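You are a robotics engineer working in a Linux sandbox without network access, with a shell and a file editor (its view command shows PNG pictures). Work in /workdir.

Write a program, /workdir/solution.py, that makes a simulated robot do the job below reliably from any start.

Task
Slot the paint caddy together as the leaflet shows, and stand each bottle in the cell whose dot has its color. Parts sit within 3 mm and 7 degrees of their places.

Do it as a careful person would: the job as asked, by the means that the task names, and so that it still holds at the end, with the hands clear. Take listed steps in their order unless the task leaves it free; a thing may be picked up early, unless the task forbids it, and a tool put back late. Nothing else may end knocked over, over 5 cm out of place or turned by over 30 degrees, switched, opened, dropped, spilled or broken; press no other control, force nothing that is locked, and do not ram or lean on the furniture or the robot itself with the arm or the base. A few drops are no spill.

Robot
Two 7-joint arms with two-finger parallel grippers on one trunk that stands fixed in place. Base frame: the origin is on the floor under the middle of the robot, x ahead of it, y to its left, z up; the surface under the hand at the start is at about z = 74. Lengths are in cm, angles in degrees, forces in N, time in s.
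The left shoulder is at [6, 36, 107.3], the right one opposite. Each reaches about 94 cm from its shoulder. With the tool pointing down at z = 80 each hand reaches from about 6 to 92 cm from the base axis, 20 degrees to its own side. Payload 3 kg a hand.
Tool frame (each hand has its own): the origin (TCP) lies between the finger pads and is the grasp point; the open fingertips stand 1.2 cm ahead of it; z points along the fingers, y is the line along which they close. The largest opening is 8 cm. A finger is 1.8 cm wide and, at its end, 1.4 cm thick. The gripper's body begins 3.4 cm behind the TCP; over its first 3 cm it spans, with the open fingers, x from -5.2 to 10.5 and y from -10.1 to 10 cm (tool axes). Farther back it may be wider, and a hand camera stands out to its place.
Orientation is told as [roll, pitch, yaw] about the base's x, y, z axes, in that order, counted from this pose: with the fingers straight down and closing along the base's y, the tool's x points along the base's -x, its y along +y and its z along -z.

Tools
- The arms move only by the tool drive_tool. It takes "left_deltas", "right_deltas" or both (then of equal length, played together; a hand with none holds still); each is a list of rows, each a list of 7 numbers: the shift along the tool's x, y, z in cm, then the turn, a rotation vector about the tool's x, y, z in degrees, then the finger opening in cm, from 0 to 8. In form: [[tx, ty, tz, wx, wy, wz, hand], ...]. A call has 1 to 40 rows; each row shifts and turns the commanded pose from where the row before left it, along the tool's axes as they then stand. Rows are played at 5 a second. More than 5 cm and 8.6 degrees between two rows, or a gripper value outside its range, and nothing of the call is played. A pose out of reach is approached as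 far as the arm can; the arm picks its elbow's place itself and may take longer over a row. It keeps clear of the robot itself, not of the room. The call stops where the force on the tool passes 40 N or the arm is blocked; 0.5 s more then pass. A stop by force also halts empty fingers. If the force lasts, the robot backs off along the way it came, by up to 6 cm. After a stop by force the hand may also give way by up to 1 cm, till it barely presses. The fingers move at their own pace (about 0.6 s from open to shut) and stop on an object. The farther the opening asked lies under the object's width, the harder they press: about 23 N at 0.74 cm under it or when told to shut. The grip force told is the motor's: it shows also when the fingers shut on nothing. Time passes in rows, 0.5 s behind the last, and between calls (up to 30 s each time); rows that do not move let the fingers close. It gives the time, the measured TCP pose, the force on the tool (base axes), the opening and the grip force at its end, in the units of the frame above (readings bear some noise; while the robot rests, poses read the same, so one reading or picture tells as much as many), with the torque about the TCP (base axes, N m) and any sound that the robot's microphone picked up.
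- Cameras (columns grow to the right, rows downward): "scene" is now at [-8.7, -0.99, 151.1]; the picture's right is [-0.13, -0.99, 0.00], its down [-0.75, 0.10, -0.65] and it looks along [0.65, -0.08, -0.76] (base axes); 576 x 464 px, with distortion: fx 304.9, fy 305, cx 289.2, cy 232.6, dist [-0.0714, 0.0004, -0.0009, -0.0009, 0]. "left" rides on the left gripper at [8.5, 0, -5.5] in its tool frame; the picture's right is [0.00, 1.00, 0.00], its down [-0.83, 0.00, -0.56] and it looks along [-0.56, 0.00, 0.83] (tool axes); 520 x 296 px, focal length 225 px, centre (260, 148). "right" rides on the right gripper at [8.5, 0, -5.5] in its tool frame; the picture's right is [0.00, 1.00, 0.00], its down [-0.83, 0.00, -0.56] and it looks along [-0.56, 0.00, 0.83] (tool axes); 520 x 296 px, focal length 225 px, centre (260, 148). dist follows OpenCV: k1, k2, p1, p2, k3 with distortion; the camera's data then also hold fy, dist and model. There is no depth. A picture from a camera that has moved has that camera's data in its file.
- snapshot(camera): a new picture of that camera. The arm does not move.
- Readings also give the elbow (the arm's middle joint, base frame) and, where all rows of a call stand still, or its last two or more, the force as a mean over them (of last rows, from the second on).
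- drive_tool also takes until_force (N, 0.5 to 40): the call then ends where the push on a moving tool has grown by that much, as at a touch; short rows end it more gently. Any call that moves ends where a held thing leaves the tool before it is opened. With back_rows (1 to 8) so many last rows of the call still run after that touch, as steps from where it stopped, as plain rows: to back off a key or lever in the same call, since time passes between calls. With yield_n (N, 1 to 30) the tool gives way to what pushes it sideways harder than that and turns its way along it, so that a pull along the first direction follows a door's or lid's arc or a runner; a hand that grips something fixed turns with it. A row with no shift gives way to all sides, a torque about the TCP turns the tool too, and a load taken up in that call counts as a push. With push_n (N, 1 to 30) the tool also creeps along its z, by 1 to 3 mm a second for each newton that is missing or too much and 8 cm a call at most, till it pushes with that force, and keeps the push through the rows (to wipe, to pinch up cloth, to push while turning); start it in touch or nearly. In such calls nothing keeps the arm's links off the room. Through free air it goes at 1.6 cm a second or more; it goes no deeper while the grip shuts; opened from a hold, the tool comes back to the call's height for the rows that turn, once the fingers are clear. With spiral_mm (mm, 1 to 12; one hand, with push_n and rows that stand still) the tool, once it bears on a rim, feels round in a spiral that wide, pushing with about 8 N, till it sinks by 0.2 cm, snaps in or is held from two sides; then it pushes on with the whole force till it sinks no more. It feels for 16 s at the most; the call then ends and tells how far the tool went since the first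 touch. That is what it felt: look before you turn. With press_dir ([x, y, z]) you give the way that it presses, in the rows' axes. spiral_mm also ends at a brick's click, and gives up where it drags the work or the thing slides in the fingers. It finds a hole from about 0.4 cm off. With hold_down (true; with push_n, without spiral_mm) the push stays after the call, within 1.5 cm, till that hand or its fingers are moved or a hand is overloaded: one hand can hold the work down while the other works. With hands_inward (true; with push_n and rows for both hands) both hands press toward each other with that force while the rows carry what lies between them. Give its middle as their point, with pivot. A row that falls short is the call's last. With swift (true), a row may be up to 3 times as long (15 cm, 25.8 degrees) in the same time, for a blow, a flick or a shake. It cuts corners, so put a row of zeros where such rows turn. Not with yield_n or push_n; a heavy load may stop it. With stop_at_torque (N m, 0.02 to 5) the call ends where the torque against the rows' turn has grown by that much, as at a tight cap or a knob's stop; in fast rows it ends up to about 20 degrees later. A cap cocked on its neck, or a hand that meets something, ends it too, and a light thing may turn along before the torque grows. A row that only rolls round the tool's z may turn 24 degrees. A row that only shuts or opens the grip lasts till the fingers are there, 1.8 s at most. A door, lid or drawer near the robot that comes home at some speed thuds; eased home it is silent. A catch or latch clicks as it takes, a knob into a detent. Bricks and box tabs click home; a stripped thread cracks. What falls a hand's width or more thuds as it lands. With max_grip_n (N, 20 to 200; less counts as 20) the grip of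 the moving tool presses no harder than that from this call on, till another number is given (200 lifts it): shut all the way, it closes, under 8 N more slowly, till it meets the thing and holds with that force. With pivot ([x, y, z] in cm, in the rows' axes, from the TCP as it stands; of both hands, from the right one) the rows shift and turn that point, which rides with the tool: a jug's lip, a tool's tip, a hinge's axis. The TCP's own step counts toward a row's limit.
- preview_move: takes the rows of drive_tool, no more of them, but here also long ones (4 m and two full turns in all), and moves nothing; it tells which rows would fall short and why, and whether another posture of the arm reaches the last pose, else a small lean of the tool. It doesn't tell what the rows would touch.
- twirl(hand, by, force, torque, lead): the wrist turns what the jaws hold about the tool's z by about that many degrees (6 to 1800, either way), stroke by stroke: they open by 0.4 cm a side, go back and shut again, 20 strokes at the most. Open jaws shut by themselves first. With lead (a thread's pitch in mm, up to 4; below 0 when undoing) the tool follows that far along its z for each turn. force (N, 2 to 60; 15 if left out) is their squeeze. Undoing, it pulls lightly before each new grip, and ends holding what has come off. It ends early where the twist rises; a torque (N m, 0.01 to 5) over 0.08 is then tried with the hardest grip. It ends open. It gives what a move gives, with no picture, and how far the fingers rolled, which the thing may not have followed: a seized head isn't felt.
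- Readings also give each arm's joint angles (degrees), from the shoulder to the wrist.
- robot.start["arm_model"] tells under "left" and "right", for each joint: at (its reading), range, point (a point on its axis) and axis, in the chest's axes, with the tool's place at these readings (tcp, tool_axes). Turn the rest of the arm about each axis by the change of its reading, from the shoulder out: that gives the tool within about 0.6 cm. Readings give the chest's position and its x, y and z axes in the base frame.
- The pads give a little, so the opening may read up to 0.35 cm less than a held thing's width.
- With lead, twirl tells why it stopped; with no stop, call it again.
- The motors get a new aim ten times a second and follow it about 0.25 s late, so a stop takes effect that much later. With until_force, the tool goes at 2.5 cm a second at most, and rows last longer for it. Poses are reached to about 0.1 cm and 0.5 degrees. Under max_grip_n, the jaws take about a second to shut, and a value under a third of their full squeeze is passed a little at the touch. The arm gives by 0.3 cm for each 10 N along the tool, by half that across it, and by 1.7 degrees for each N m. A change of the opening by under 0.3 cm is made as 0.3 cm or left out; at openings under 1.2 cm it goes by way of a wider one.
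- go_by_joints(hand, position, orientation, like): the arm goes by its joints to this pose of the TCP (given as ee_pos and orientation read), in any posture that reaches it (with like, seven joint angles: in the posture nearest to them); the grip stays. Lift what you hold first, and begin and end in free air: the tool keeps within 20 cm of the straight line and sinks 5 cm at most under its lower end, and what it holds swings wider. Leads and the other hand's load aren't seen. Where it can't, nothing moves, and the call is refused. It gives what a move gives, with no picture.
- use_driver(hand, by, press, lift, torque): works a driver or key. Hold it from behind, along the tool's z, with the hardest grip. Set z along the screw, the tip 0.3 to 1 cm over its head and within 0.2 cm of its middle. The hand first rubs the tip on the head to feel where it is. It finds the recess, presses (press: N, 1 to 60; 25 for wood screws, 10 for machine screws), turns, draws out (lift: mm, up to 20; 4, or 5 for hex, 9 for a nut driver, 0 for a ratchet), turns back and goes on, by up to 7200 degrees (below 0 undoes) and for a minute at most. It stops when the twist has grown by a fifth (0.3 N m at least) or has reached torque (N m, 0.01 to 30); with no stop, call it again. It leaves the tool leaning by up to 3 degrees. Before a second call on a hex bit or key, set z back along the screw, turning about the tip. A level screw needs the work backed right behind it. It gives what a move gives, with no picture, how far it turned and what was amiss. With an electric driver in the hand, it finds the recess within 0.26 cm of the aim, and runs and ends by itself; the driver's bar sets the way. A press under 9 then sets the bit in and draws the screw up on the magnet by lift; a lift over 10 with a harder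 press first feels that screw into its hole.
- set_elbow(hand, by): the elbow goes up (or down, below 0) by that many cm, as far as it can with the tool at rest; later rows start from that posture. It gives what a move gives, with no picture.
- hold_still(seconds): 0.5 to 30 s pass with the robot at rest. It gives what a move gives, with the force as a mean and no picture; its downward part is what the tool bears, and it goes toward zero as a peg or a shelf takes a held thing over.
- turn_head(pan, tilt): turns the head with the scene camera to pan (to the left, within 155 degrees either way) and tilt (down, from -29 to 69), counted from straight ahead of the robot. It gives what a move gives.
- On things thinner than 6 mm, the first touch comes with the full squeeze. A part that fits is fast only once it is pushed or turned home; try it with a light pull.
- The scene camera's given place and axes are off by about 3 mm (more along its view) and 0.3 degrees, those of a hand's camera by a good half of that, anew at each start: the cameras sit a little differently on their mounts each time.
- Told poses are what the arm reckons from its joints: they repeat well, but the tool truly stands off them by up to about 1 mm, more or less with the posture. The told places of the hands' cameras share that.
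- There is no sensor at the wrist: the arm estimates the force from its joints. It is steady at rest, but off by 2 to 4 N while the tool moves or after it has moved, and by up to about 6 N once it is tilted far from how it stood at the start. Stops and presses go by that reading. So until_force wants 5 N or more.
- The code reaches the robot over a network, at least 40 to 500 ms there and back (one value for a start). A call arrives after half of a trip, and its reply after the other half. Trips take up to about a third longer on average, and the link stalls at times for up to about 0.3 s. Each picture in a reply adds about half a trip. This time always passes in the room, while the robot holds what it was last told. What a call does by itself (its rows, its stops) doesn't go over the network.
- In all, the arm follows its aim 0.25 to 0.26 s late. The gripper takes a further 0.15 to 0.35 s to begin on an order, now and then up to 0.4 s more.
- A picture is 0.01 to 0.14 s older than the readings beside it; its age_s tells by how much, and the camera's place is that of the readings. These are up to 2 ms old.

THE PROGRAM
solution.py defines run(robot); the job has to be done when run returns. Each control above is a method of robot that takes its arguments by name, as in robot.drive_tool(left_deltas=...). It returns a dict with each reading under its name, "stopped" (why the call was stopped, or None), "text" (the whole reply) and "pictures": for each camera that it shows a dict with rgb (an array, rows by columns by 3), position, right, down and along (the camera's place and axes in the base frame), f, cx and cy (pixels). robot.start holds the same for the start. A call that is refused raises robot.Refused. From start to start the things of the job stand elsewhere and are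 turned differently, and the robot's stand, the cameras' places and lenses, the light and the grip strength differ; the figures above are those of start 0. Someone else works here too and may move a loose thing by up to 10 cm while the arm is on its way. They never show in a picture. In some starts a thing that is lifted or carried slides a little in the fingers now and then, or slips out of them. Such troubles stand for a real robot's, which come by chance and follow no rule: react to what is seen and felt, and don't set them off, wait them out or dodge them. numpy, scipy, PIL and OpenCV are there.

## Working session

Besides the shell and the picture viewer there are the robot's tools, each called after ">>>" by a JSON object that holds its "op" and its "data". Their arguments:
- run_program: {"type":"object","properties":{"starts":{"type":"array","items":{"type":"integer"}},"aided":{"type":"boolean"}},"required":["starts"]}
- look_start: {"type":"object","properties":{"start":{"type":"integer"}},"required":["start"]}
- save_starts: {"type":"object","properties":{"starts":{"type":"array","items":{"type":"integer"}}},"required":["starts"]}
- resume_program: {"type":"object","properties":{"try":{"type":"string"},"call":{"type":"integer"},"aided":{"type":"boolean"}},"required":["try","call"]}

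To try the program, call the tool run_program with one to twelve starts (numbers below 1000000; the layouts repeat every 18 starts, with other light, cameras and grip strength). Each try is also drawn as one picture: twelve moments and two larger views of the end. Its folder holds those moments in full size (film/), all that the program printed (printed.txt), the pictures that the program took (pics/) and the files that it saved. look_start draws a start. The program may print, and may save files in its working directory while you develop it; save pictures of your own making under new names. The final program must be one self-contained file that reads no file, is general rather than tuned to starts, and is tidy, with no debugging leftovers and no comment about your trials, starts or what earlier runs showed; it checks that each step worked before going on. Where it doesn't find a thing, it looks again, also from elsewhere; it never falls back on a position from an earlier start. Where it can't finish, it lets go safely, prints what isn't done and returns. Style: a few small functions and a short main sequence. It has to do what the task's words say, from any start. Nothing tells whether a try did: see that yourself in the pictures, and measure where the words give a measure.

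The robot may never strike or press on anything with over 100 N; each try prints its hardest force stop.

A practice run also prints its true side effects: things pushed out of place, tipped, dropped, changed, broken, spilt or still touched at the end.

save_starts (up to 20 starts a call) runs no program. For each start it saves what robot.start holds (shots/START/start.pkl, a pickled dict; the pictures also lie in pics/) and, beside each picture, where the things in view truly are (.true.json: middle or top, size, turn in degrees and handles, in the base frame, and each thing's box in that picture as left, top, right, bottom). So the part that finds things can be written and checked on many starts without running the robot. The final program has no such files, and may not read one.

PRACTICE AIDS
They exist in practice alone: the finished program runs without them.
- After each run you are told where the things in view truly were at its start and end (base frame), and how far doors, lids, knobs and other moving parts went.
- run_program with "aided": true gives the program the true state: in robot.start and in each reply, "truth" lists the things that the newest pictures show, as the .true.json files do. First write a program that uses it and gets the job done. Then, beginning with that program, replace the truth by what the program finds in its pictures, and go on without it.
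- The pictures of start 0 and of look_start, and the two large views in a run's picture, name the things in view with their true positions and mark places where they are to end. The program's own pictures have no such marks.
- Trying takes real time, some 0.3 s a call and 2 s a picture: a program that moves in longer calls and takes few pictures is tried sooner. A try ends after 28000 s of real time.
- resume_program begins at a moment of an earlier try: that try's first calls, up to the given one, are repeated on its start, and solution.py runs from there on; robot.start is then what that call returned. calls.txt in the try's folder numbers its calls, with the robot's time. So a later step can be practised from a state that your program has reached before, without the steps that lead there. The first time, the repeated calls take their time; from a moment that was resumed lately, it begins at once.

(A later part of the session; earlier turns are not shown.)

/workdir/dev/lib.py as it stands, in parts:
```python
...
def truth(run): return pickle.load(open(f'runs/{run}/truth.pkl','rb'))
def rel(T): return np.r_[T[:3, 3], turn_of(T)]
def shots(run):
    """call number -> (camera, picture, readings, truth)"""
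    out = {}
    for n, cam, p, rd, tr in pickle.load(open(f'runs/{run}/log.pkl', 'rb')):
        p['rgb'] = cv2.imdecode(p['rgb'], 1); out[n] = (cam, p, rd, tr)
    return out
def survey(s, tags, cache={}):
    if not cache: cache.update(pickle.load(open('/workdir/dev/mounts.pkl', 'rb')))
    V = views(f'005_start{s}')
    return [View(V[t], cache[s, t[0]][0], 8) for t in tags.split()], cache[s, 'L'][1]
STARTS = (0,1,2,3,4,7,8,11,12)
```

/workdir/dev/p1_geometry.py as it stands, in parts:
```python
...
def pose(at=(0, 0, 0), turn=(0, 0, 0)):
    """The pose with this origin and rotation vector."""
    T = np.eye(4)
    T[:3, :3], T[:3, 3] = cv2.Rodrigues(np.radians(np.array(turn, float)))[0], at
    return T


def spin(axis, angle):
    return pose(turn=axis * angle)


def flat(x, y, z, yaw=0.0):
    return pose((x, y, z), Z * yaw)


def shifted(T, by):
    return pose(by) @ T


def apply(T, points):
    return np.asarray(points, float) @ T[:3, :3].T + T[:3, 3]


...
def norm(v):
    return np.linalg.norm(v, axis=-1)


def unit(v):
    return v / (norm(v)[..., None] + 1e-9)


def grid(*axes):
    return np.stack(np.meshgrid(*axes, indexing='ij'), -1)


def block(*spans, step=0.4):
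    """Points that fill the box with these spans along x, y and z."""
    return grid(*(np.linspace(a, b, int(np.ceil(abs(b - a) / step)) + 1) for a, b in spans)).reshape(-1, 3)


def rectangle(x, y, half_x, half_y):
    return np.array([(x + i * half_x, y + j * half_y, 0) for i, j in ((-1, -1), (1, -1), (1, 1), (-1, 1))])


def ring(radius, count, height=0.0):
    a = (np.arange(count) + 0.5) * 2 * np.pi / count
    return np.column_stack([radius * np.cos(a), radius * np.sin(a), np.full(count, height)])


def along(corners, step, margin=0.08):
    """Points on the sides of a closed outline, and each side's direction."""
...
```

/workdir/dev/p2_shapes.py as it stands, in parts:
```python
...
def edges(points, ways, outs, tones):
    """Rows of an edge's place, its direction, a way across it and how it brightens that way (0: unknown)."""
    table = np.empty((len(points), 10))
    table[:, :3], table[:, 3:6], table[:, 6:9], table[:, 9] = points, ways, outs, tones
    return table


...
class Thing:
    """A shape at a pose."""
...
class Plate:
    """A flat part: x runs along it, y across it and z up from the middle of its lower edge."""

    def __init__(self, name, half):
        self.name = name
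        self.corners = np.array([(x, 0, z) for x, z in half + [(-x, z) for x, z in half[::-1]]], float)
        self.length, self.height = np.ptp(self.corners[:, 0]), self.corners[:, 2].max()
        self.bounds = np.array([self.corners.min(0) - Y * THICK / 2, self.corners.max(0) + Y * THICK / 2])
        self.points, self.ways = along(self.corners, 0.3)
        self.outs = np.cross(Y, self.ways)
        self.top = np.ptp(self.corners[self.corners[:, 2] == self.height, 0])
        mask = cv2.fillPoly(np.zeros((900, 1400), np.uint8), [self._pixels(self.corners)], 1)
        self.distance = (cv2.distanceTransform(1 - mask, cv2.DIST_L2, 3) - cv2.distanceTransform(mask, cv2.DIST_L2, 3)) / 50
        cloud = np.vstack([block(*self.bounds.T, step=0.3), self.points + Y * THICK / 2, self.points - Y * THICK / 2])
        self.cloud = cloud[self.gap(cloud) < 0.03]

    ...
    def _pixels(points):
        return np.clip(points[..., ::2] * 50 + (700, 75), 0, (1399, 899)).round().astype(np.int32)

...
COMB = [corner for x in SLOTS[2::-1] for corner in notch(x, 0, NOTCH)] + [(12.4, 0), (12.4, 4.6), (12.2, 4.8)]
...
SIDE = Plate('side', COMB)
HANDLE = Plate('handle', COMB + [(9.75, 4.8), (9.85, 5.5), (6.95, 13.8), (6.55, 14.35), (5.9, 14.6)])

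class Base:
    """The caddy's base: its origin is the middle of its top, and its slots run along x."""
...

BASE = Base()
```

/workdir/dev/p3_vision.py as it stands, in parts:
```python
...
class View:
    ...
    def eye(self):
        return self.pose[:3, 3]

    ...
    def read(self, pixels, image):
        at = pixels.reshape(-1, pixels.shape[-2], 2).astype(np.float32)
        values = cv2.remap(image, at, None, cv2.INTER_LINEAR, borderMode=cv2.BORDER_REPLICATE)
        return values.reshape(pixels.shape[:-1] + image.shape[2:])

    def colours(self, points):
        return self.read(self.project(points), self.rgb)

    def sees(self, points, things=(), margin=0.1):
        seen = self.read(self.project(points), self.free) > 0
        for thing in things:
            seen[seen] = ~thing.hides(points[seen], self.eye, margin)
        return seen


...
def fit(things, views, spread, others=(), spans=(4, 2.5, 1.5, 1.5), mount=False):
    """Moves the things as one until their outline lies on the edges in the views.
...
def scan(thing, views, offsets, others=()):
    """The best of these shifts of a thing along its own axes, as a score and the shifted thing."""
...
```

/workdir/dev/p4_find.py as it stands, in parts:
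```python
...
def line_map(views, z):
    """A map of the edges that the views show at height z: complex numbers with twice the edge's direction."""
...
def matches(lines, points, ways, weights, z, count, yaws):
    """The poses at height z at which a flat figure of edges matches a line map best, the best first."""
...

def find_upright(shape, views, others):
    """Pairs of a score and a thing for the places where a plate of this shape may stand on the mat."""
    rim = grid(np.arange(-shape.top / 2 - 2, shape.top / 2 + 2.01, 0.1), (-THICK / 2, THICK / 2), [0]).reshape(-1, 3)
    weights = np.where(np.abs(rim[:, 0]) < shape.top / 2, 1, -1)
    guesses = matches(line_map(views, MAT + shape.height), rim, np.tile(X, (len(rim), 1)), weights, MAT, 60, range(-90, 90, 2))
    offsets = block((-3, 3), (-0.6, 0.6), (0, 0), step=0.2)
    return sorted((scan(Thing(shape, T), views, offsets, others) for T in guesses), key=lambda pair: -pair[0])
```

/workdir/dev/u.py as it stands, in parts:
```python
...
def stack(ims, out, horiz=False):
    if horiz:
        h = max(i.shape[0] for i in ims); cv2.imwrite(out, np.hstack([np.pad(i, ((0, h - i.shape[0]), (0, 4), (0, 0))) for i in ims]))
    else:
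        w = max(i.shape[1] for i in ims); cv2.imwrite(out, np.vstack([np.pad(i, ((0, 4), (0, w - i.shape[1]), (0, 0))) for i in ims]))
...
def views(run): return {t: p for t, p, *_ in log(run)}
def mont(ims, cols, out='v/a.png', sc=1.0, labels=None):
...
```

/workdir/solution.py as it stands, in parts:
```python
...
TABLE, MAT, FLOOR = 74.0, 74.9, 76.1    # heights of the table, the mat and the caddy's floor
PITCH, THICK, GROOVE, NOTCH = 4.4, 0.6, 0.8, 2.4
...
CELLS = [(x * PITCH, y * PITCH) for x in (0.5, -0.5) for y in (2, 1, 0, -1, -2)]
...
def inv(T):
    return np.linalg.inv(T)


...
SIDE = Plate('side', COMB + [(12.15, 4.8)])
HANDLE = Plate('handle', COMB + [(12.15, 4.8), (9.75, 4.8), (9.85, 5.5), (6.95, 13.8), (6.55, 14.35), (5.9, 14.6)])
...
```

```bash
cd /workdir; cat > /tmp/a.py <<'E'
exec(open('/workdir/dev/lib.py').read())
def face(v, T, xr, zr, y, s=50, gain=1.3):
    P = grid(np.arange(*zr, -1/s), np.arange(*xr, 1/s)); P = np.stack([P[...,1], np.full(P.shape[:2], y), P[...,0]], -1)
    im = v.colours(apply(T, P)); im = np.clip(im*gain, 0, 255).astype(np.uint8)
    return im, lambda x, z: (int((x-xr[0])*s), int((zr[0]-z)*s))
ims=[]
for s, tag, shape in ((0,'R5',HANDLE),(7,'L1',HANDLE),(0,'L5',SIDE)):
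    (v,), B = survey(s, tag); tr = truth(f'005_start{s}')
    c = [t for t in tr if shape.name in t['name']][0]
    T = flat(*c['centre'][:2], MAT, c['yaw'])
    T, sh = fit([Thing(shape, T)], [v], [.15,.1,.05,.5,.1,.5]); print(rel(T), sh, c)
    im, px = face(v, T, (-13.2, 13.2), (shape.height+.6, -0.6), 0.3*np.sign(apply(inv(T), v.eye)[1]))
    cv2.polylines(im, [np.array([px(x, z) for x, _, z in shape.corners])], True, (0,255,0), 1)
    if shape is HANDLE: cv2.rectangle(im, px(-4.3,13), px(4.3,10.5), (0,255,0), 1)
    ims.append(im)
cv2.imwrite('v/a.png', cv2.resize(np.vstack(ims), None, fx=.85, fy=.85, interpolation=cv2.INTER_AREA)[...,::-1])
E
python3 /tmp/a.py
```

```text
[ 67.46  -3.25  74.95   0.17  -0.1  -90.17] 0.5618758459981027 {'name': 'caddy handle panel', 'centre': [67.4, -3.0, 82.2], 'size': [24.8, 0.6, 14.6], 'yaw': -90.0, 'tilt': 0, 'foot_top_z': [74.9, 89.5]}
[ 87.38  -8.16  74.91  -0.09  -0.06 -90.04] 0.6106827944191268 {'name': 'caddy handle panel', 'centre': [87.4, -8.0, 82.2], 'size': [24.8, 0.6, 14.6], 'yaw': -90.0, 'tilt': 0, 'foot_top_z': [74.9, 89.5]}
[54.97 32.03 74.93 -0.52 -0.   -0.17] 0.739158821897682 {'name': 'long caddy side', 'centre': [54.9, 32.0, 77.3], 'size': [24.8, 0.6, 4.8], 'yaw': 0.0, 'tilt': 0, 'foot_top_z': [74.9, 79.7]}
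```

View /workdir/v/a.png

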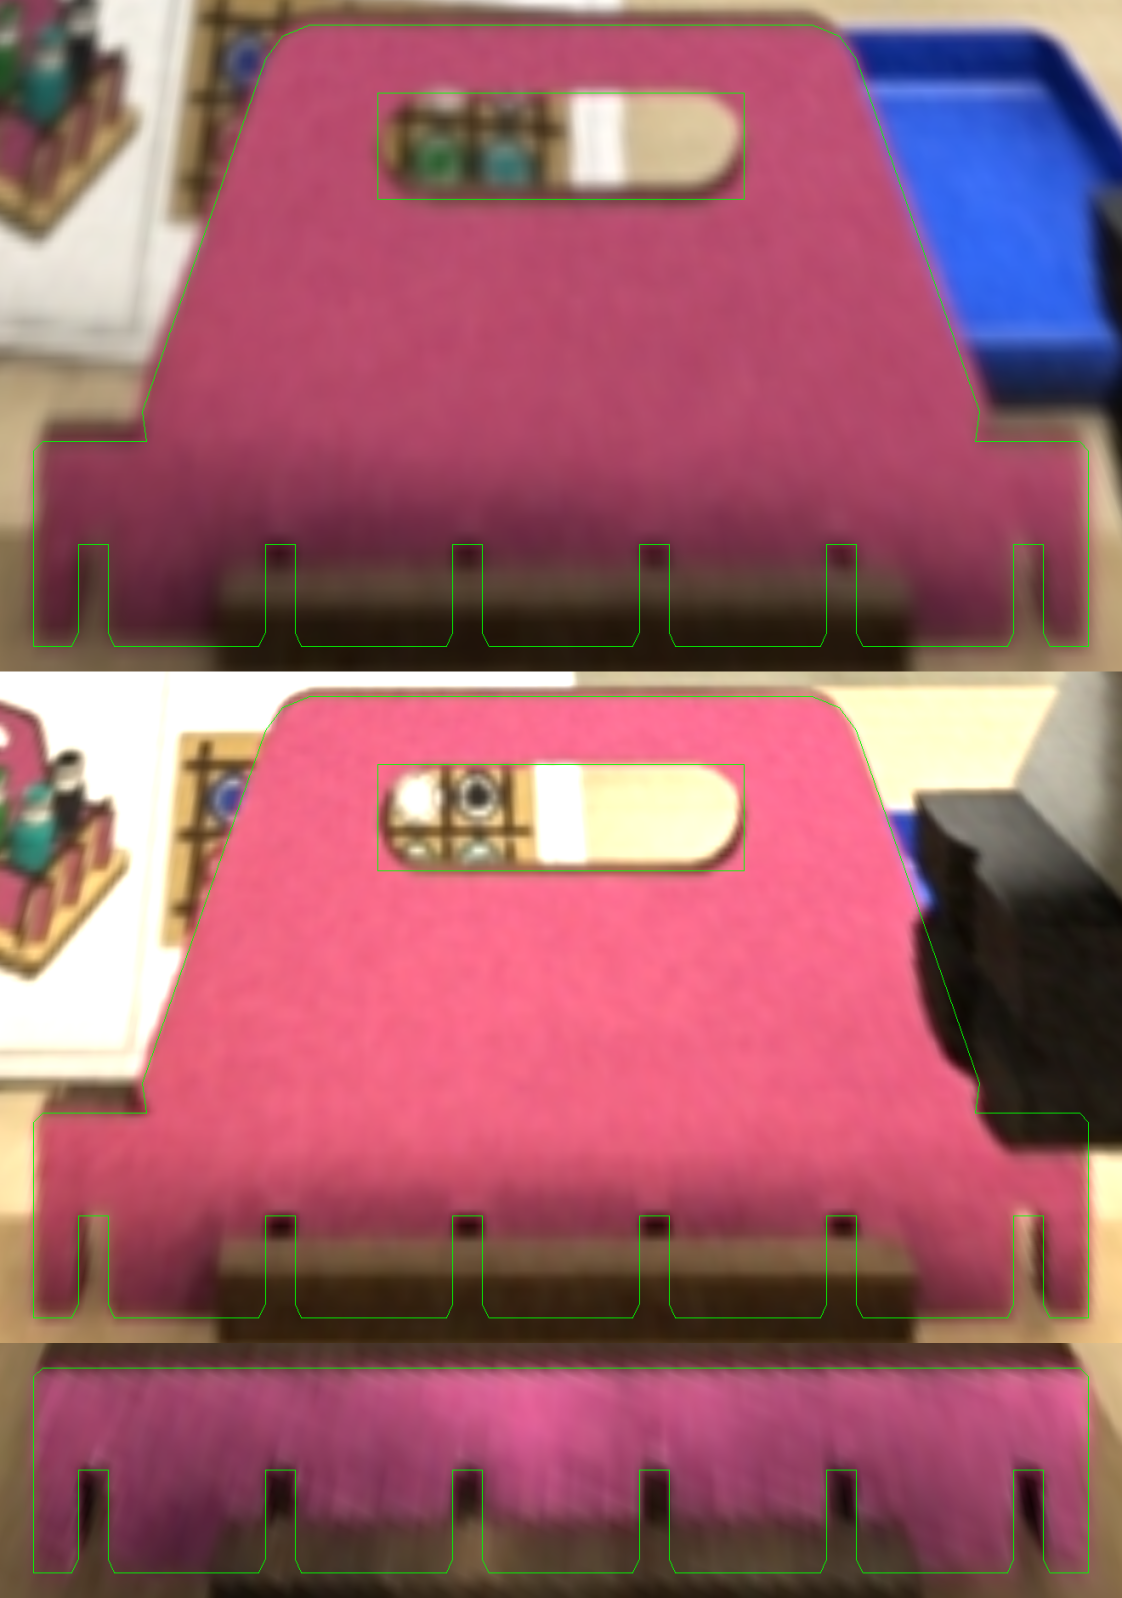

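```bash
cd /workdir; cat > /tmp/a.py <<'E'
exec(open('/workdir/dev/lib.py').read())
ims=[]; lab=[]
for s, tags in ((2,'R1 R2 R3'),(8,'R1 R2 R4'),(11,'R0 R2 R3')):
    V = views(f'005_start{s}')
    for t in tags.split(): ims.append(V[t]['rgb']); lab.append(f"{s} {t} {np.round(V[t]['position'])}")
S = shots('007_start18'); ns = [n for n in sorted(S) if S[n][0]=='right']
for n in (ns[0], ns[2], ns[7]): ims.append(S[n][1]['rgb']); lab.append(n)
mont(ims, 3, labels=lab, sc=1.2)
E
python3 /tmp/a.py
```

```text
(no output)
```

View /workdir/v/a.png

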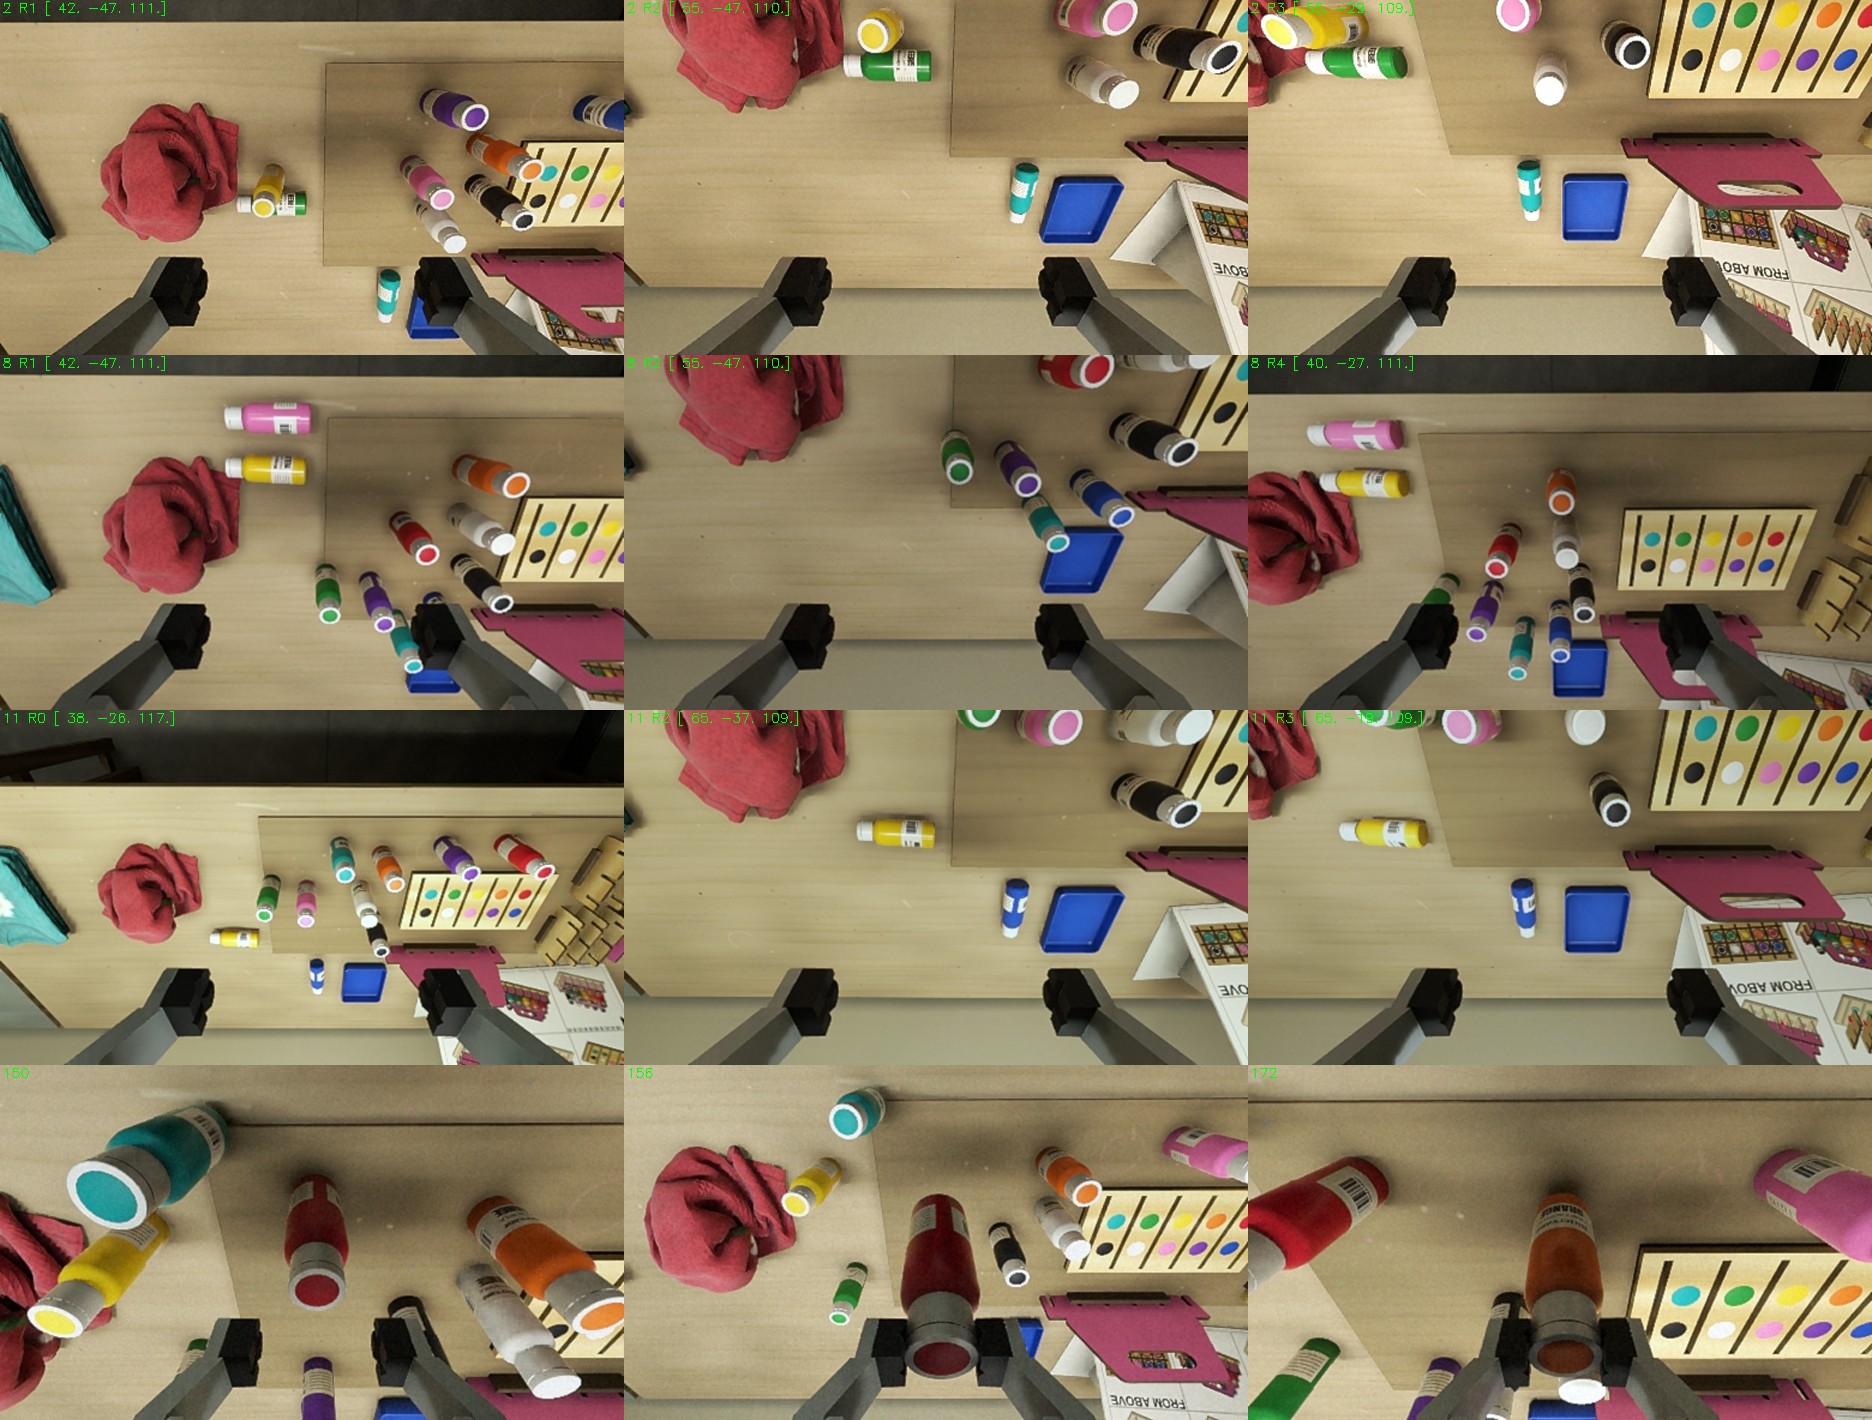

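```bash
cd /workdir; python3 - <<'E'
s = open('dev/p2_shapes.py').read()
s = s.replace('''    def __init__(self, name, half):
        self.name = name
        self.corners = np.array([(x, 0, z) for x, z in half + [(-x, z) for x, z in half[::-1]]], float)
''', '''    def __init__(self, name, *halves):
        loops = [np.array([(x, 0, z) for x, z in half + [(-x, z) for x, z in half[::-1]]], float) for half in halves]
        self.name, self.corners = name, loops[0]
''').replace('''        self.points, self.ways = along(self.corners, 0.3)
''', '''        self.points, self.ways = (np.vstack(column) for column in zip(*(along(loop, 0.3) for loop in loops)))
''').replace("[self._pixels(self.corners)], 1)", "[self._pixels(loop) for loop in loops], 1)")
s = s.replace("HANDLE = Plate('handle', COMB + [(9.75, 4.8), (9.85, 5.5), (6.95, 13.8), (6.55, 14.35), (5.9, 14.6)])",
"""HANDLE = Plate('handle', COMB + [(10.05, 4.8), (6.95, 13.8), (6.55, 14.35), (5.9, 14.6)],
               [(3.05, 13), (3.95, 12.63), (4.3, 11.75), (3.95, 10.87), (3.05, 10.5)])""")
s = s.replace('''BASE = Base()
''', '''class Bottle:
    """A paint bottle: z runs up its axis from its foot to its white cap."""
    name, height = 'bottle', 10.0
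    bounds = np.array([(-1.7, -1.7, 0), (1.7, 1.7, 10)])

    def __init__(self):
        self.cloud = np.vstack([ring(self.radius(z), 28, z) for z in np.linspace(0, 10, 31)]
                               + [ring(r, 12, z) for r in (0.1, 0.5, 0.9) for z in (0, 10)])

    @staticmethod
    def radius(z):
        return np.interp(z, (7.2, 8.1), (1.7, 1.2))

    def gap(self, points):
        return np.maximum(norm(points[..., :2]) - self.radius(points[..., 2]), np.abs(points[..., 2] - 5) - 5)

    def outline(self, eye):
        circles = [ring(1.7, 32), ring(1.2, 32, 8.1), ring(1.2, 40, 10), ring(0.85, 28, 10)]
        tables = [edges(points, np.cross(Z, points), points * (1, 1, 0), 0) for points in circles]
        heights = np.r_[0.5:7.1:0.3, 8.3:9.9:0.3]
        radii = self.radius(heights)
        for sign in (1, -1):
            a = np.arctan2(eye[1], eye[0]) + sign * np.arccos(radii / max(norm(eye[:2]), 1.7))
            outs = np.column_stack([np.cos(a), np.sin(a), 0 * a])
            tables.append(edges(outs * radii[:, None] + heights[:, None] * Z, Z, outs, 0))
        return np.vstack(tables)


BASE, BOTTLE = Base(), Bottle()
''')
open('dev/p2_shapes.py','w').write(s)
s = open('dev/p4_find.py').read()
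s = s[:s.index('def find_upright')] + '''LYING = pose((-5, 0, 1.7), Y * 90)


def guesses(shape, views, lying):
    """Rough poses at which a thing of this shape may stand or lie, by the figure that it shows from above."""
    if shape is BOTTLE and lying:
        points, ways = (np.vstack(c) for c in zip(along(rectangle(-1, 0, 4, 1.85), 0.1), along(rectangle(4, 0, 1, 1.3), 0.1)))
        lines = line_map(views, (TABLE + MAT) / 2 + 1.7)
        return [shifted(T, Z * z) @ LYING for T in matches(lines, points, ways, 1, 0, 40, range(0, 360, 5)) for z in (TABLE, MAT)]
    if shape is BOTTLE:
        points = np.vstack([ring(1.2, 60), ring(0.85, 40)])
        return [T for z in (TABLE, MAT) for T in matches(line_map(views, z + 10), points, unit(np.cross(Z, points)), 1, z, 25, [0])]
    rim = grid(np.arange(-shape.top / 2 - 2, shape.top / 2 + 2.01, 0.1), (-THICK / 2, THICK / 2), [0]).reshape(-1, 3)
    weights = np.where(np.abs(rim[:, 0]) < shape.top / 2, 1, -1)
    return matches(line_map(views, MAT + shape.height), rim, np.tile(X, (len(rim), 1)), weights, MAT, 60, range(-90, 90, 2))
'''
open('dev/p4_find.py','w').write(s)
E
cat > /tmp/a.py <<'E'
exec(open('/workdir/dev/lib.py').read())
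for s in STARTS:
    tr = truth(f'005_start{s}'); C = np.array([t['centre'] for t in tr if 'bottle' in t['name']])
    vs, B = survey(s, 'R0 R1 R2 R3 R4 R5')
    for lying in (0, 1):
        t0 = time.time(); F = []
        for T in guesses(BOTTLE, vs, lying):
            offs = block((-.8,.8),(-.8,.8),(0,0), step=.2) @ (flat(0,0,0)[:3,:3]) @ T[:3,:3]
            F.append(scan(Thing(BOTTLE, T), vs, offs))
        F.sort(key=lambda f: -f[0]); G = []
        for sc, t in F:
            if all(norm(t.middle - g.middle) > 3 for _, g in G): G.append((sc, t))
        print(s, lying, sum(t['tilt']>0 for t in tr), round(time.time()-t0,1), ' '.join('%.2f(%.1f)' % (sh, norm(C - t.middle).min()) for sh, t in G[:13 if not lying else 5]))
E
python3 /tmp/a.py
```

```text
0 0 1 0.7 0.76(0.1) 0.75(11.2) 0.74(0.2) 0.72(0.1) 0.72(0.1) 0.72(0.1) 0.71(0.1) 0.63(14.5) 0.51(6.5) 0.25(12.2) 0.23(20.8) 0.22(26.0) 0.20(10.2)
0 1 1 2.4 0.70(0.1) 0.54(25.1) 0.52(29.3) 0.51(13.8) 0.46(20.3)
1 0 1 0.7 0.83(0.1) 0.78(0.2) 0.75(0.1) 0.74(0.0) 0.74(0.2) 0.74(10.8) 0.74(0.2) 0.67(11.1) 0.58(6.2) 0.27(20.5) 0.24(9.2) 0.22(22.9) 0.22(10.7)
1 1 1 2.4 0.68(0.3) 0.55(29.2) 0.55(25.1) 0.51(13.7) 0.49(12.8)
2 0 2 0.7 0.81(0.1) 0.80(0.0) 0.79(0.0) 0.74(0.1) 0.73(0.1) 0.71(6.3) 0.67(8.9) 0.49(11.1) 0.28(7.9) 0.27(10.2) 0.27(5.5) 0.26(7.4) 0.24(3.3)
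2 1 2 2.4 0.79(0.1) 0.59(0.0) 0.57(16.7) 0.56(14.4) 0.52(10.2)
3 0 0 0.7 0.80(0.1) 0.76(0.1) 0.75(9.5) 0.74(0.2) 0.74(0.1) 0.71(0.1) 0.69(0.0) 0.64(0.2) 0.63(12.6) 0.58(8.6) 0.27(17.6) 0.27(3.8) 0.26(15.6)
3 1 0 2.3 0.54(19.8) 0.54(10.7) 0.52(23.9) 0.48(21.4) 0.47(12.0)
4 0 1 0.7 0.79(0.0) 0.78(0.1) 0.76(9.8) 0.76(0.1) 0.73(0.1) 0.72(0.1) 0.71(0.1) 0.69(7.2) 0.50(8.0) 0.27(9.6) 0.26(3.9) 0.25(8.7) 0.24(14.8)
4 1 1 2.3 0.72(0.1) 0.57(18.3) 0.57(21.5) 0.55(11.4) 0.50(16.8)
7 0 1 0.7 0.77(0.1) 0.76(6.3) 0.72(0.1) 0.72(0.2) 0.71(0.3) 0.70(0.2) 0.69(0.1) 0.68(8.1) 0.54(7.8) 0.24(3.8) 0.23(4.5) 0.23(3.6) 0.22(8.4)
7 1 1 2.3 0.67(0.1) 0.52(14.5) 0.51(15.4) 0.48(9.8) 0.48(18.5)
8 0 1 0.7 0.82(0.1) 0.79(0.1) 0.75(0.0) 0.75(0.0) 0.73(7.6) 0.72(0.1) 0.69(0.1) 0.53(6.7) 0.28(22.1) 0.27(18.5) 0.27(25.4) 0.25(15.0) 0.25(26.5)
8 1 1 2.2 0.69(0.1) 0.64(5.9) 0.55(32.2) 0.54(27.9) 0.54(16.3)
11 0 2 0.6 0.78(0.0) 0.77(0.2) 0.75(0.1) 0.75(0.1) 0.72(0.0) 0.71(14.0) 0.65(6.7) 0.53(7.6) 0.25(7.2) 0.24(9.8) 0.23(5.7) 0.23(4.1) 0.22(3.6)
11 1 2 2.3 0.76(0.1) 0.66(0.1) 0.55(11.3) 0.51(10.7) 0.50(14.4)
12 0 1 0.7 0.76(0.1) 0.75(0.1) 0.74(8.5) 0.73(0.1) 0.71(0.3) 0.70(0.1) 0.69(0.2) 0.61(10.0) 0.52(8.5) 0.28(5.3) 0.25(9.9) 0.24(12.3) 0.22(8.3)
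12 1 1 2.3 0.77(0.2) 0.54(12.3) 0.52(11.9) 0.48(13.6) 0.47(13.5)
```

```bash
cd /workdir; cat >> dev/p4_find.py <<'E'


def tint(colour, white):
    """A colour's hue and lightness next to a white that lies in the same light."""
    ratio = np.minimum(colour / (white + 1), 1.2)
    return np.r_[(ratio - ratio.mean()) / (ratio.max() + 0.15), 0.7 * ratio.mean()]


def dot_tints(base, views):
    spots = [apply(base, ring(0.6, 8) + (x, y, 0)) for x, y in CELLS]
    colours = np.array([np.median(np.vstack([view.colours(p)[view.sees(p)] for view in views]), 0) for p in spots])
    return np.array([tint(colour, colours[colours.min(1).argmax()]) for colour in colours])


def paint(bottle, views, others):
    """The tint of a bottle's body, or None if no view shows it with a white cap."""
    tints = []
    for view in views:
        eye = apply(inv(bottle.pose), view.eye)
        turns = [bottle.pose @ spin(Z, np.degrees(np.arctan2(eye[1], eye[0])) + a) for a in (-30, -10, 10, 30)]
        body, cap = (np.vstack([apply(T, block((r, r), (0, 0), span)) for T in turns])
                     for r, span in ((1.7, (5, 6.8)), (1.2, (8.5, 9.6))))
        body, cap = (view.colours(p)[view.sees(p, others)] for p in (body, cap))
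        if norm(eye[:2]) > 6 and min(len(body), len(cap)) > 8:
            white = np.median(cap, 0)
            tints.append(np.r_[tint(np.median(body, 0), white), white.min() / white.max()])
    return np.median(tints, 0) if tints else None
E
cat > /tmp/a.py <<'E'
exec(open('/workdir/dev/lib.py').read())
names = 'blue purple pink white black red orange yellow green teal'.split()
for s in STARTS:
    tr = [t for t in truth(f'005_start{s}') if 'bottle' in t['name']]; C = np.array([t['centre'] for t in tr])
    vs, B = survey(s, 'R0 R1 R2 R3 R4 R5'); D = dot_tints(B, survey(s, 'R6 R7 R8')[0]); G = []
    for lying in (0, 1):
        F = [scan(Thing(BOTTLE, T), vs, block((-.8,.8),(-.8,.8),(0,0), step=.2) @ T[:3,:3]) for T in guesses(BOTTLE, vs, lying)]
        for sc, t in sorted(F, key=lambda f: -f[0]):
            if sc > .4 and all(norm(t.middle - g.middle) > 3 for _, g, _ in G): G.append((sc, t, lying))
    out = []
    for sc, t, ly in G[:14]:
        p = paint(t, vs, [g for _, g, l in G if g is not t and not l])
        if p is None: out.append('none'); continue
        d = norm(D - p[:4]); o = np.argsort(d); e = norm(C - t.middle)
        ok = '' if e.min() > 1 else '+' if names[o[0]] in tr[e.argmin()]['name'] else '!!!'
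        out.append(f"{'L' if ly else ''}{sc:.2f}{names[o[0]][:4]}{ok}:{d[o[0]]:.2f}/{d[o[1]]:.2f}w{p[4]:.2f}")
    print(s, ' '.join(out))
print(D)
E
python3 /tmp/a.py
```

```text
0 0.76red+:0.11/0.15w0.79 0.75blac:0.15/0.42w0.84 0.74oran+:0.07/0.27w0.74 0.72gree+:0.06/0.40w0.86 0.72yell+:0.06/0.31w0.85 0.72teal+:0.09/0.36w0.87 0.71purp+:0.02/0.30w0.85 0.63pink:0.13/0.37w0.91 0.51whit:0.10/0.22w0.85 L0.70blue+:0.07/0.29w0.97 L0.54whit:0.25/0.41w0.44 L0.52whit:0.26/0.41w0.42 L0.51whit:0.14/0.37w0.98 L0.46whit:0.26/0.42w0.68
1 0.83teal+:0.10/0.30w0.84 0.78blue+:0.02/0.30w0.87 0.75purp+:0.04/0.30w0.87 0.74gree+:0.12/0.34w0.84 0.74oran+:0.06/0.26w0.82 0.74blac:0.14/0.43w0.87 0.74red+:0.06/0.20w0.77 0.67pink:0.09/0.34w0.88 0.58whit:0.03/0.25w0.79 L0.68yell+:0.08/0.35w0.99 L0.55whit:0.24/0.39w0.30 L0.55whit:0.25/0.39w0.43 L0.51whit:0.14/0.35w0.94 L0.49whit:0.01/0.26w0.72
2 0.81red+:0.06/0.26w0.82 0.80purp+:0.09/0.28w0.76 0.79yell+:0.10/0.30w0.78 0.74oran+:0.06/0.23w0.71 0.73blue+:0.05/0.30w0.78 0.71blac:0.12/0.42w0.78 0.67pink:0.10/0.34w0.70 0.49whit:0.05/0.25w0.76 L0.79teal+:0.07/0.40w0.99 L0.59gree+:0.10/0.40w0.96 L0.57whit:0.24/0.36w0.36 L0.56whit:0.24/0.36w0.47 L0.52whit:0.14/0.34w0.84 L0.48purp:0.14/0.30w0.73
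3 0.80purp+:0.02/0.31w0.82 0.76gree+:0.08/0.39w0.83 0.75blac:0.13/0.42w0.76 0.74red+:0.07/0.17w0.82 0.74blue+:0.03/0.28w0.85 0.71oran+:0.04/0.24w0.75 0.69teal+:0.08/0.36w0.82 0.64yell+:0.07/0.29w0.80 0.63pink:0.12/0.37w0.81 0.58whit:0.06/0.24w0.81 L0.54whit:0.25/0.40w0.46 L0.54whit:0.14/0.37w0.88 L0.52whit:0.25/0.40w0.33 L0.48purp:0.14/0.31w0.72
4 0.79red+:0.06/0.22w0.83 0.78teal+:0.09/0.37w0.74 0.76blac:0.13/0.43w0.78 0.76yell+:0.07/0.31w0.75 0.73blue+:0.03/0.31w0.78 0.72oran+:0.04/0.23w0.77 0.71gree+:0.08/0.40w0.79 0.69pink:0.13/0.35w0.75 0.50whit:0.03/0.25w0.73 L0.72purp+:0.04/0.34w0.95 L0.57whit:0.25/0.38w0.44 L0.57whit:0.25/0.39w0.32 L0.55whit:0.14/0.35w0.88 L0.50whit:0.27/0.31w0.61
7 0.77red+:0.07/0.27w0.83 0.76blac:0.13/0.41w0.76 0.72blue+:0.05/0.30w0.76 0.72purp+:0.07/0.30w0.77 0.71teal+:0.13/0.35w0.80 0.70gree+:0.09/0.37w0.76 0.69oran+:0.07/0.21w0.71 0.68pink:0.14/0.32w0.78 0.54whit:0.03/0.22w0.76 L0.67yell+:0.04/0.29w0.94 L0.52whit:0.23/0.34w0.52 L0.51whit:0.25/0.35w0.45 L0.48whit:0.14/0.31w0.79 L0.48purp:0.26/0.27w0.69
8 0.82red+:0.08/0.19w0.78 0.79oran+:0.04/0.25w0.83 0.75purp+:0.02/0.31w0.83 0.75blue+:0.03/0.28w0.84 0.73blac:0.15/0.42w0.85 0.72gree+:0.07/0.40w0.83 0.69teal+:0.09/0.38w0.85 0.53whit:0.11/0.24w0.84 L0.69yell+:0.07/0.36w0.98 L0.64pink:0.02/0.27w0.98 L0.55whit:0.26/0.42w0.30 L0.54whit:0.26/0.42w0.43 L0.54whit:0.14/0.38w0.94 L0.49pink:0.22/0.25w0.72
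11 0.78teal+:0.11/0.33w0.85 0.77gree+:0.07/0.37w0.83 0.75red+:0.06/0.24w0.93 0.75purp+:0.06/0.31w0.92 0.72oran+:0.05/0.23w0.80 0.71blac:0.11/0.42w0.88 0.65pink:0.10/0.33w0.80 0.53whit:0.05/0.27w0.77 L0.76blue+:0.08/0.35w0.94 L0.66yell+:0.07/0.32w0.94 L0.55whit:0.25/0.37w0.45 L0.51whit:0.14/0.35w0.91 L0.50purp:0.17/0.28w0.78 L0.49whit:0.24/0.36w0.34
12 0.76red+:0.05/0.24w0.84 0.75oran+:0.04/0.25w0.72 0.74blac:0.12/0.42w0.75 0.73teal+:0.09/0.37w0.78 0.71purp+:0.04/0.31w0.79 0.70gree+:0.13/0.32w0.78 0.69yell+:0.08/0.30w0.74 0.61pink:0.12/0.35w0.78 0.52whit:0.04/0.24w0.79 L0.77blue+:0.09/0.33w0.96 L0.54whit:0.23/0.36w0.52 L0.52whit:0.24/0.36w0.43 L0.48whit:0.14/0.34w0.80 L0.47whit:0.24/0.31w0.66
[[-0.23 -0.1   0.33  0.26]
 [ 0.02 -0.24  0.21  0.33]
 [ 0.15 -0.15  0.    0.57]
 [ 0.    0.   -0.    0.7 ]
 [ 0.04 -0.01 -0.02  0.2 ]
 [ 0.43 -0.23 -0.2   0.24]
 [ 0.37 -0.06 -0.32  0.34]
 [ 0.26  0.15 -0.41  0.47]
 [-0.17  0.29 -0.13  0.31]
 [-0.36  0.19  0.18  0.43]]
```

```bash
cd /workdir; cat > /tmp/a.py <<'E'
exec(open('/workdir/dev/lib.py').read())
ims=[]
for s in (0,1,2,3,4,7,8,11,12):
    vs, B = survey(s, 'R0 L0 R1 R2 R3 L4')
    sc=4.5
    P = apply(B, grid(np.arange(44,-28,-1/sc), np.arange(50,-76,-1/sc), [TABLE-FLOOR])[:,:,0])
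    im = np.zeros(P.shape[:2]+(3,), np.uint8)
    for v in vs:
        m = v.sees(P); im[m] = np.clip(v.colours(P)[m]*1.1,0,255)
    for x in range(40,-28,-10):
        for y in range(50,-76,-10): cv2.circle(im, (int((50-y)*sc), int((44-x)*sc)), 2 if x or y else 4, (0,255,0), -1)
    ims.append(im)
mont(ims, 3, labels=list(STARTS))
E
python3 /tmp/a.py
```

```text
(no output)
```

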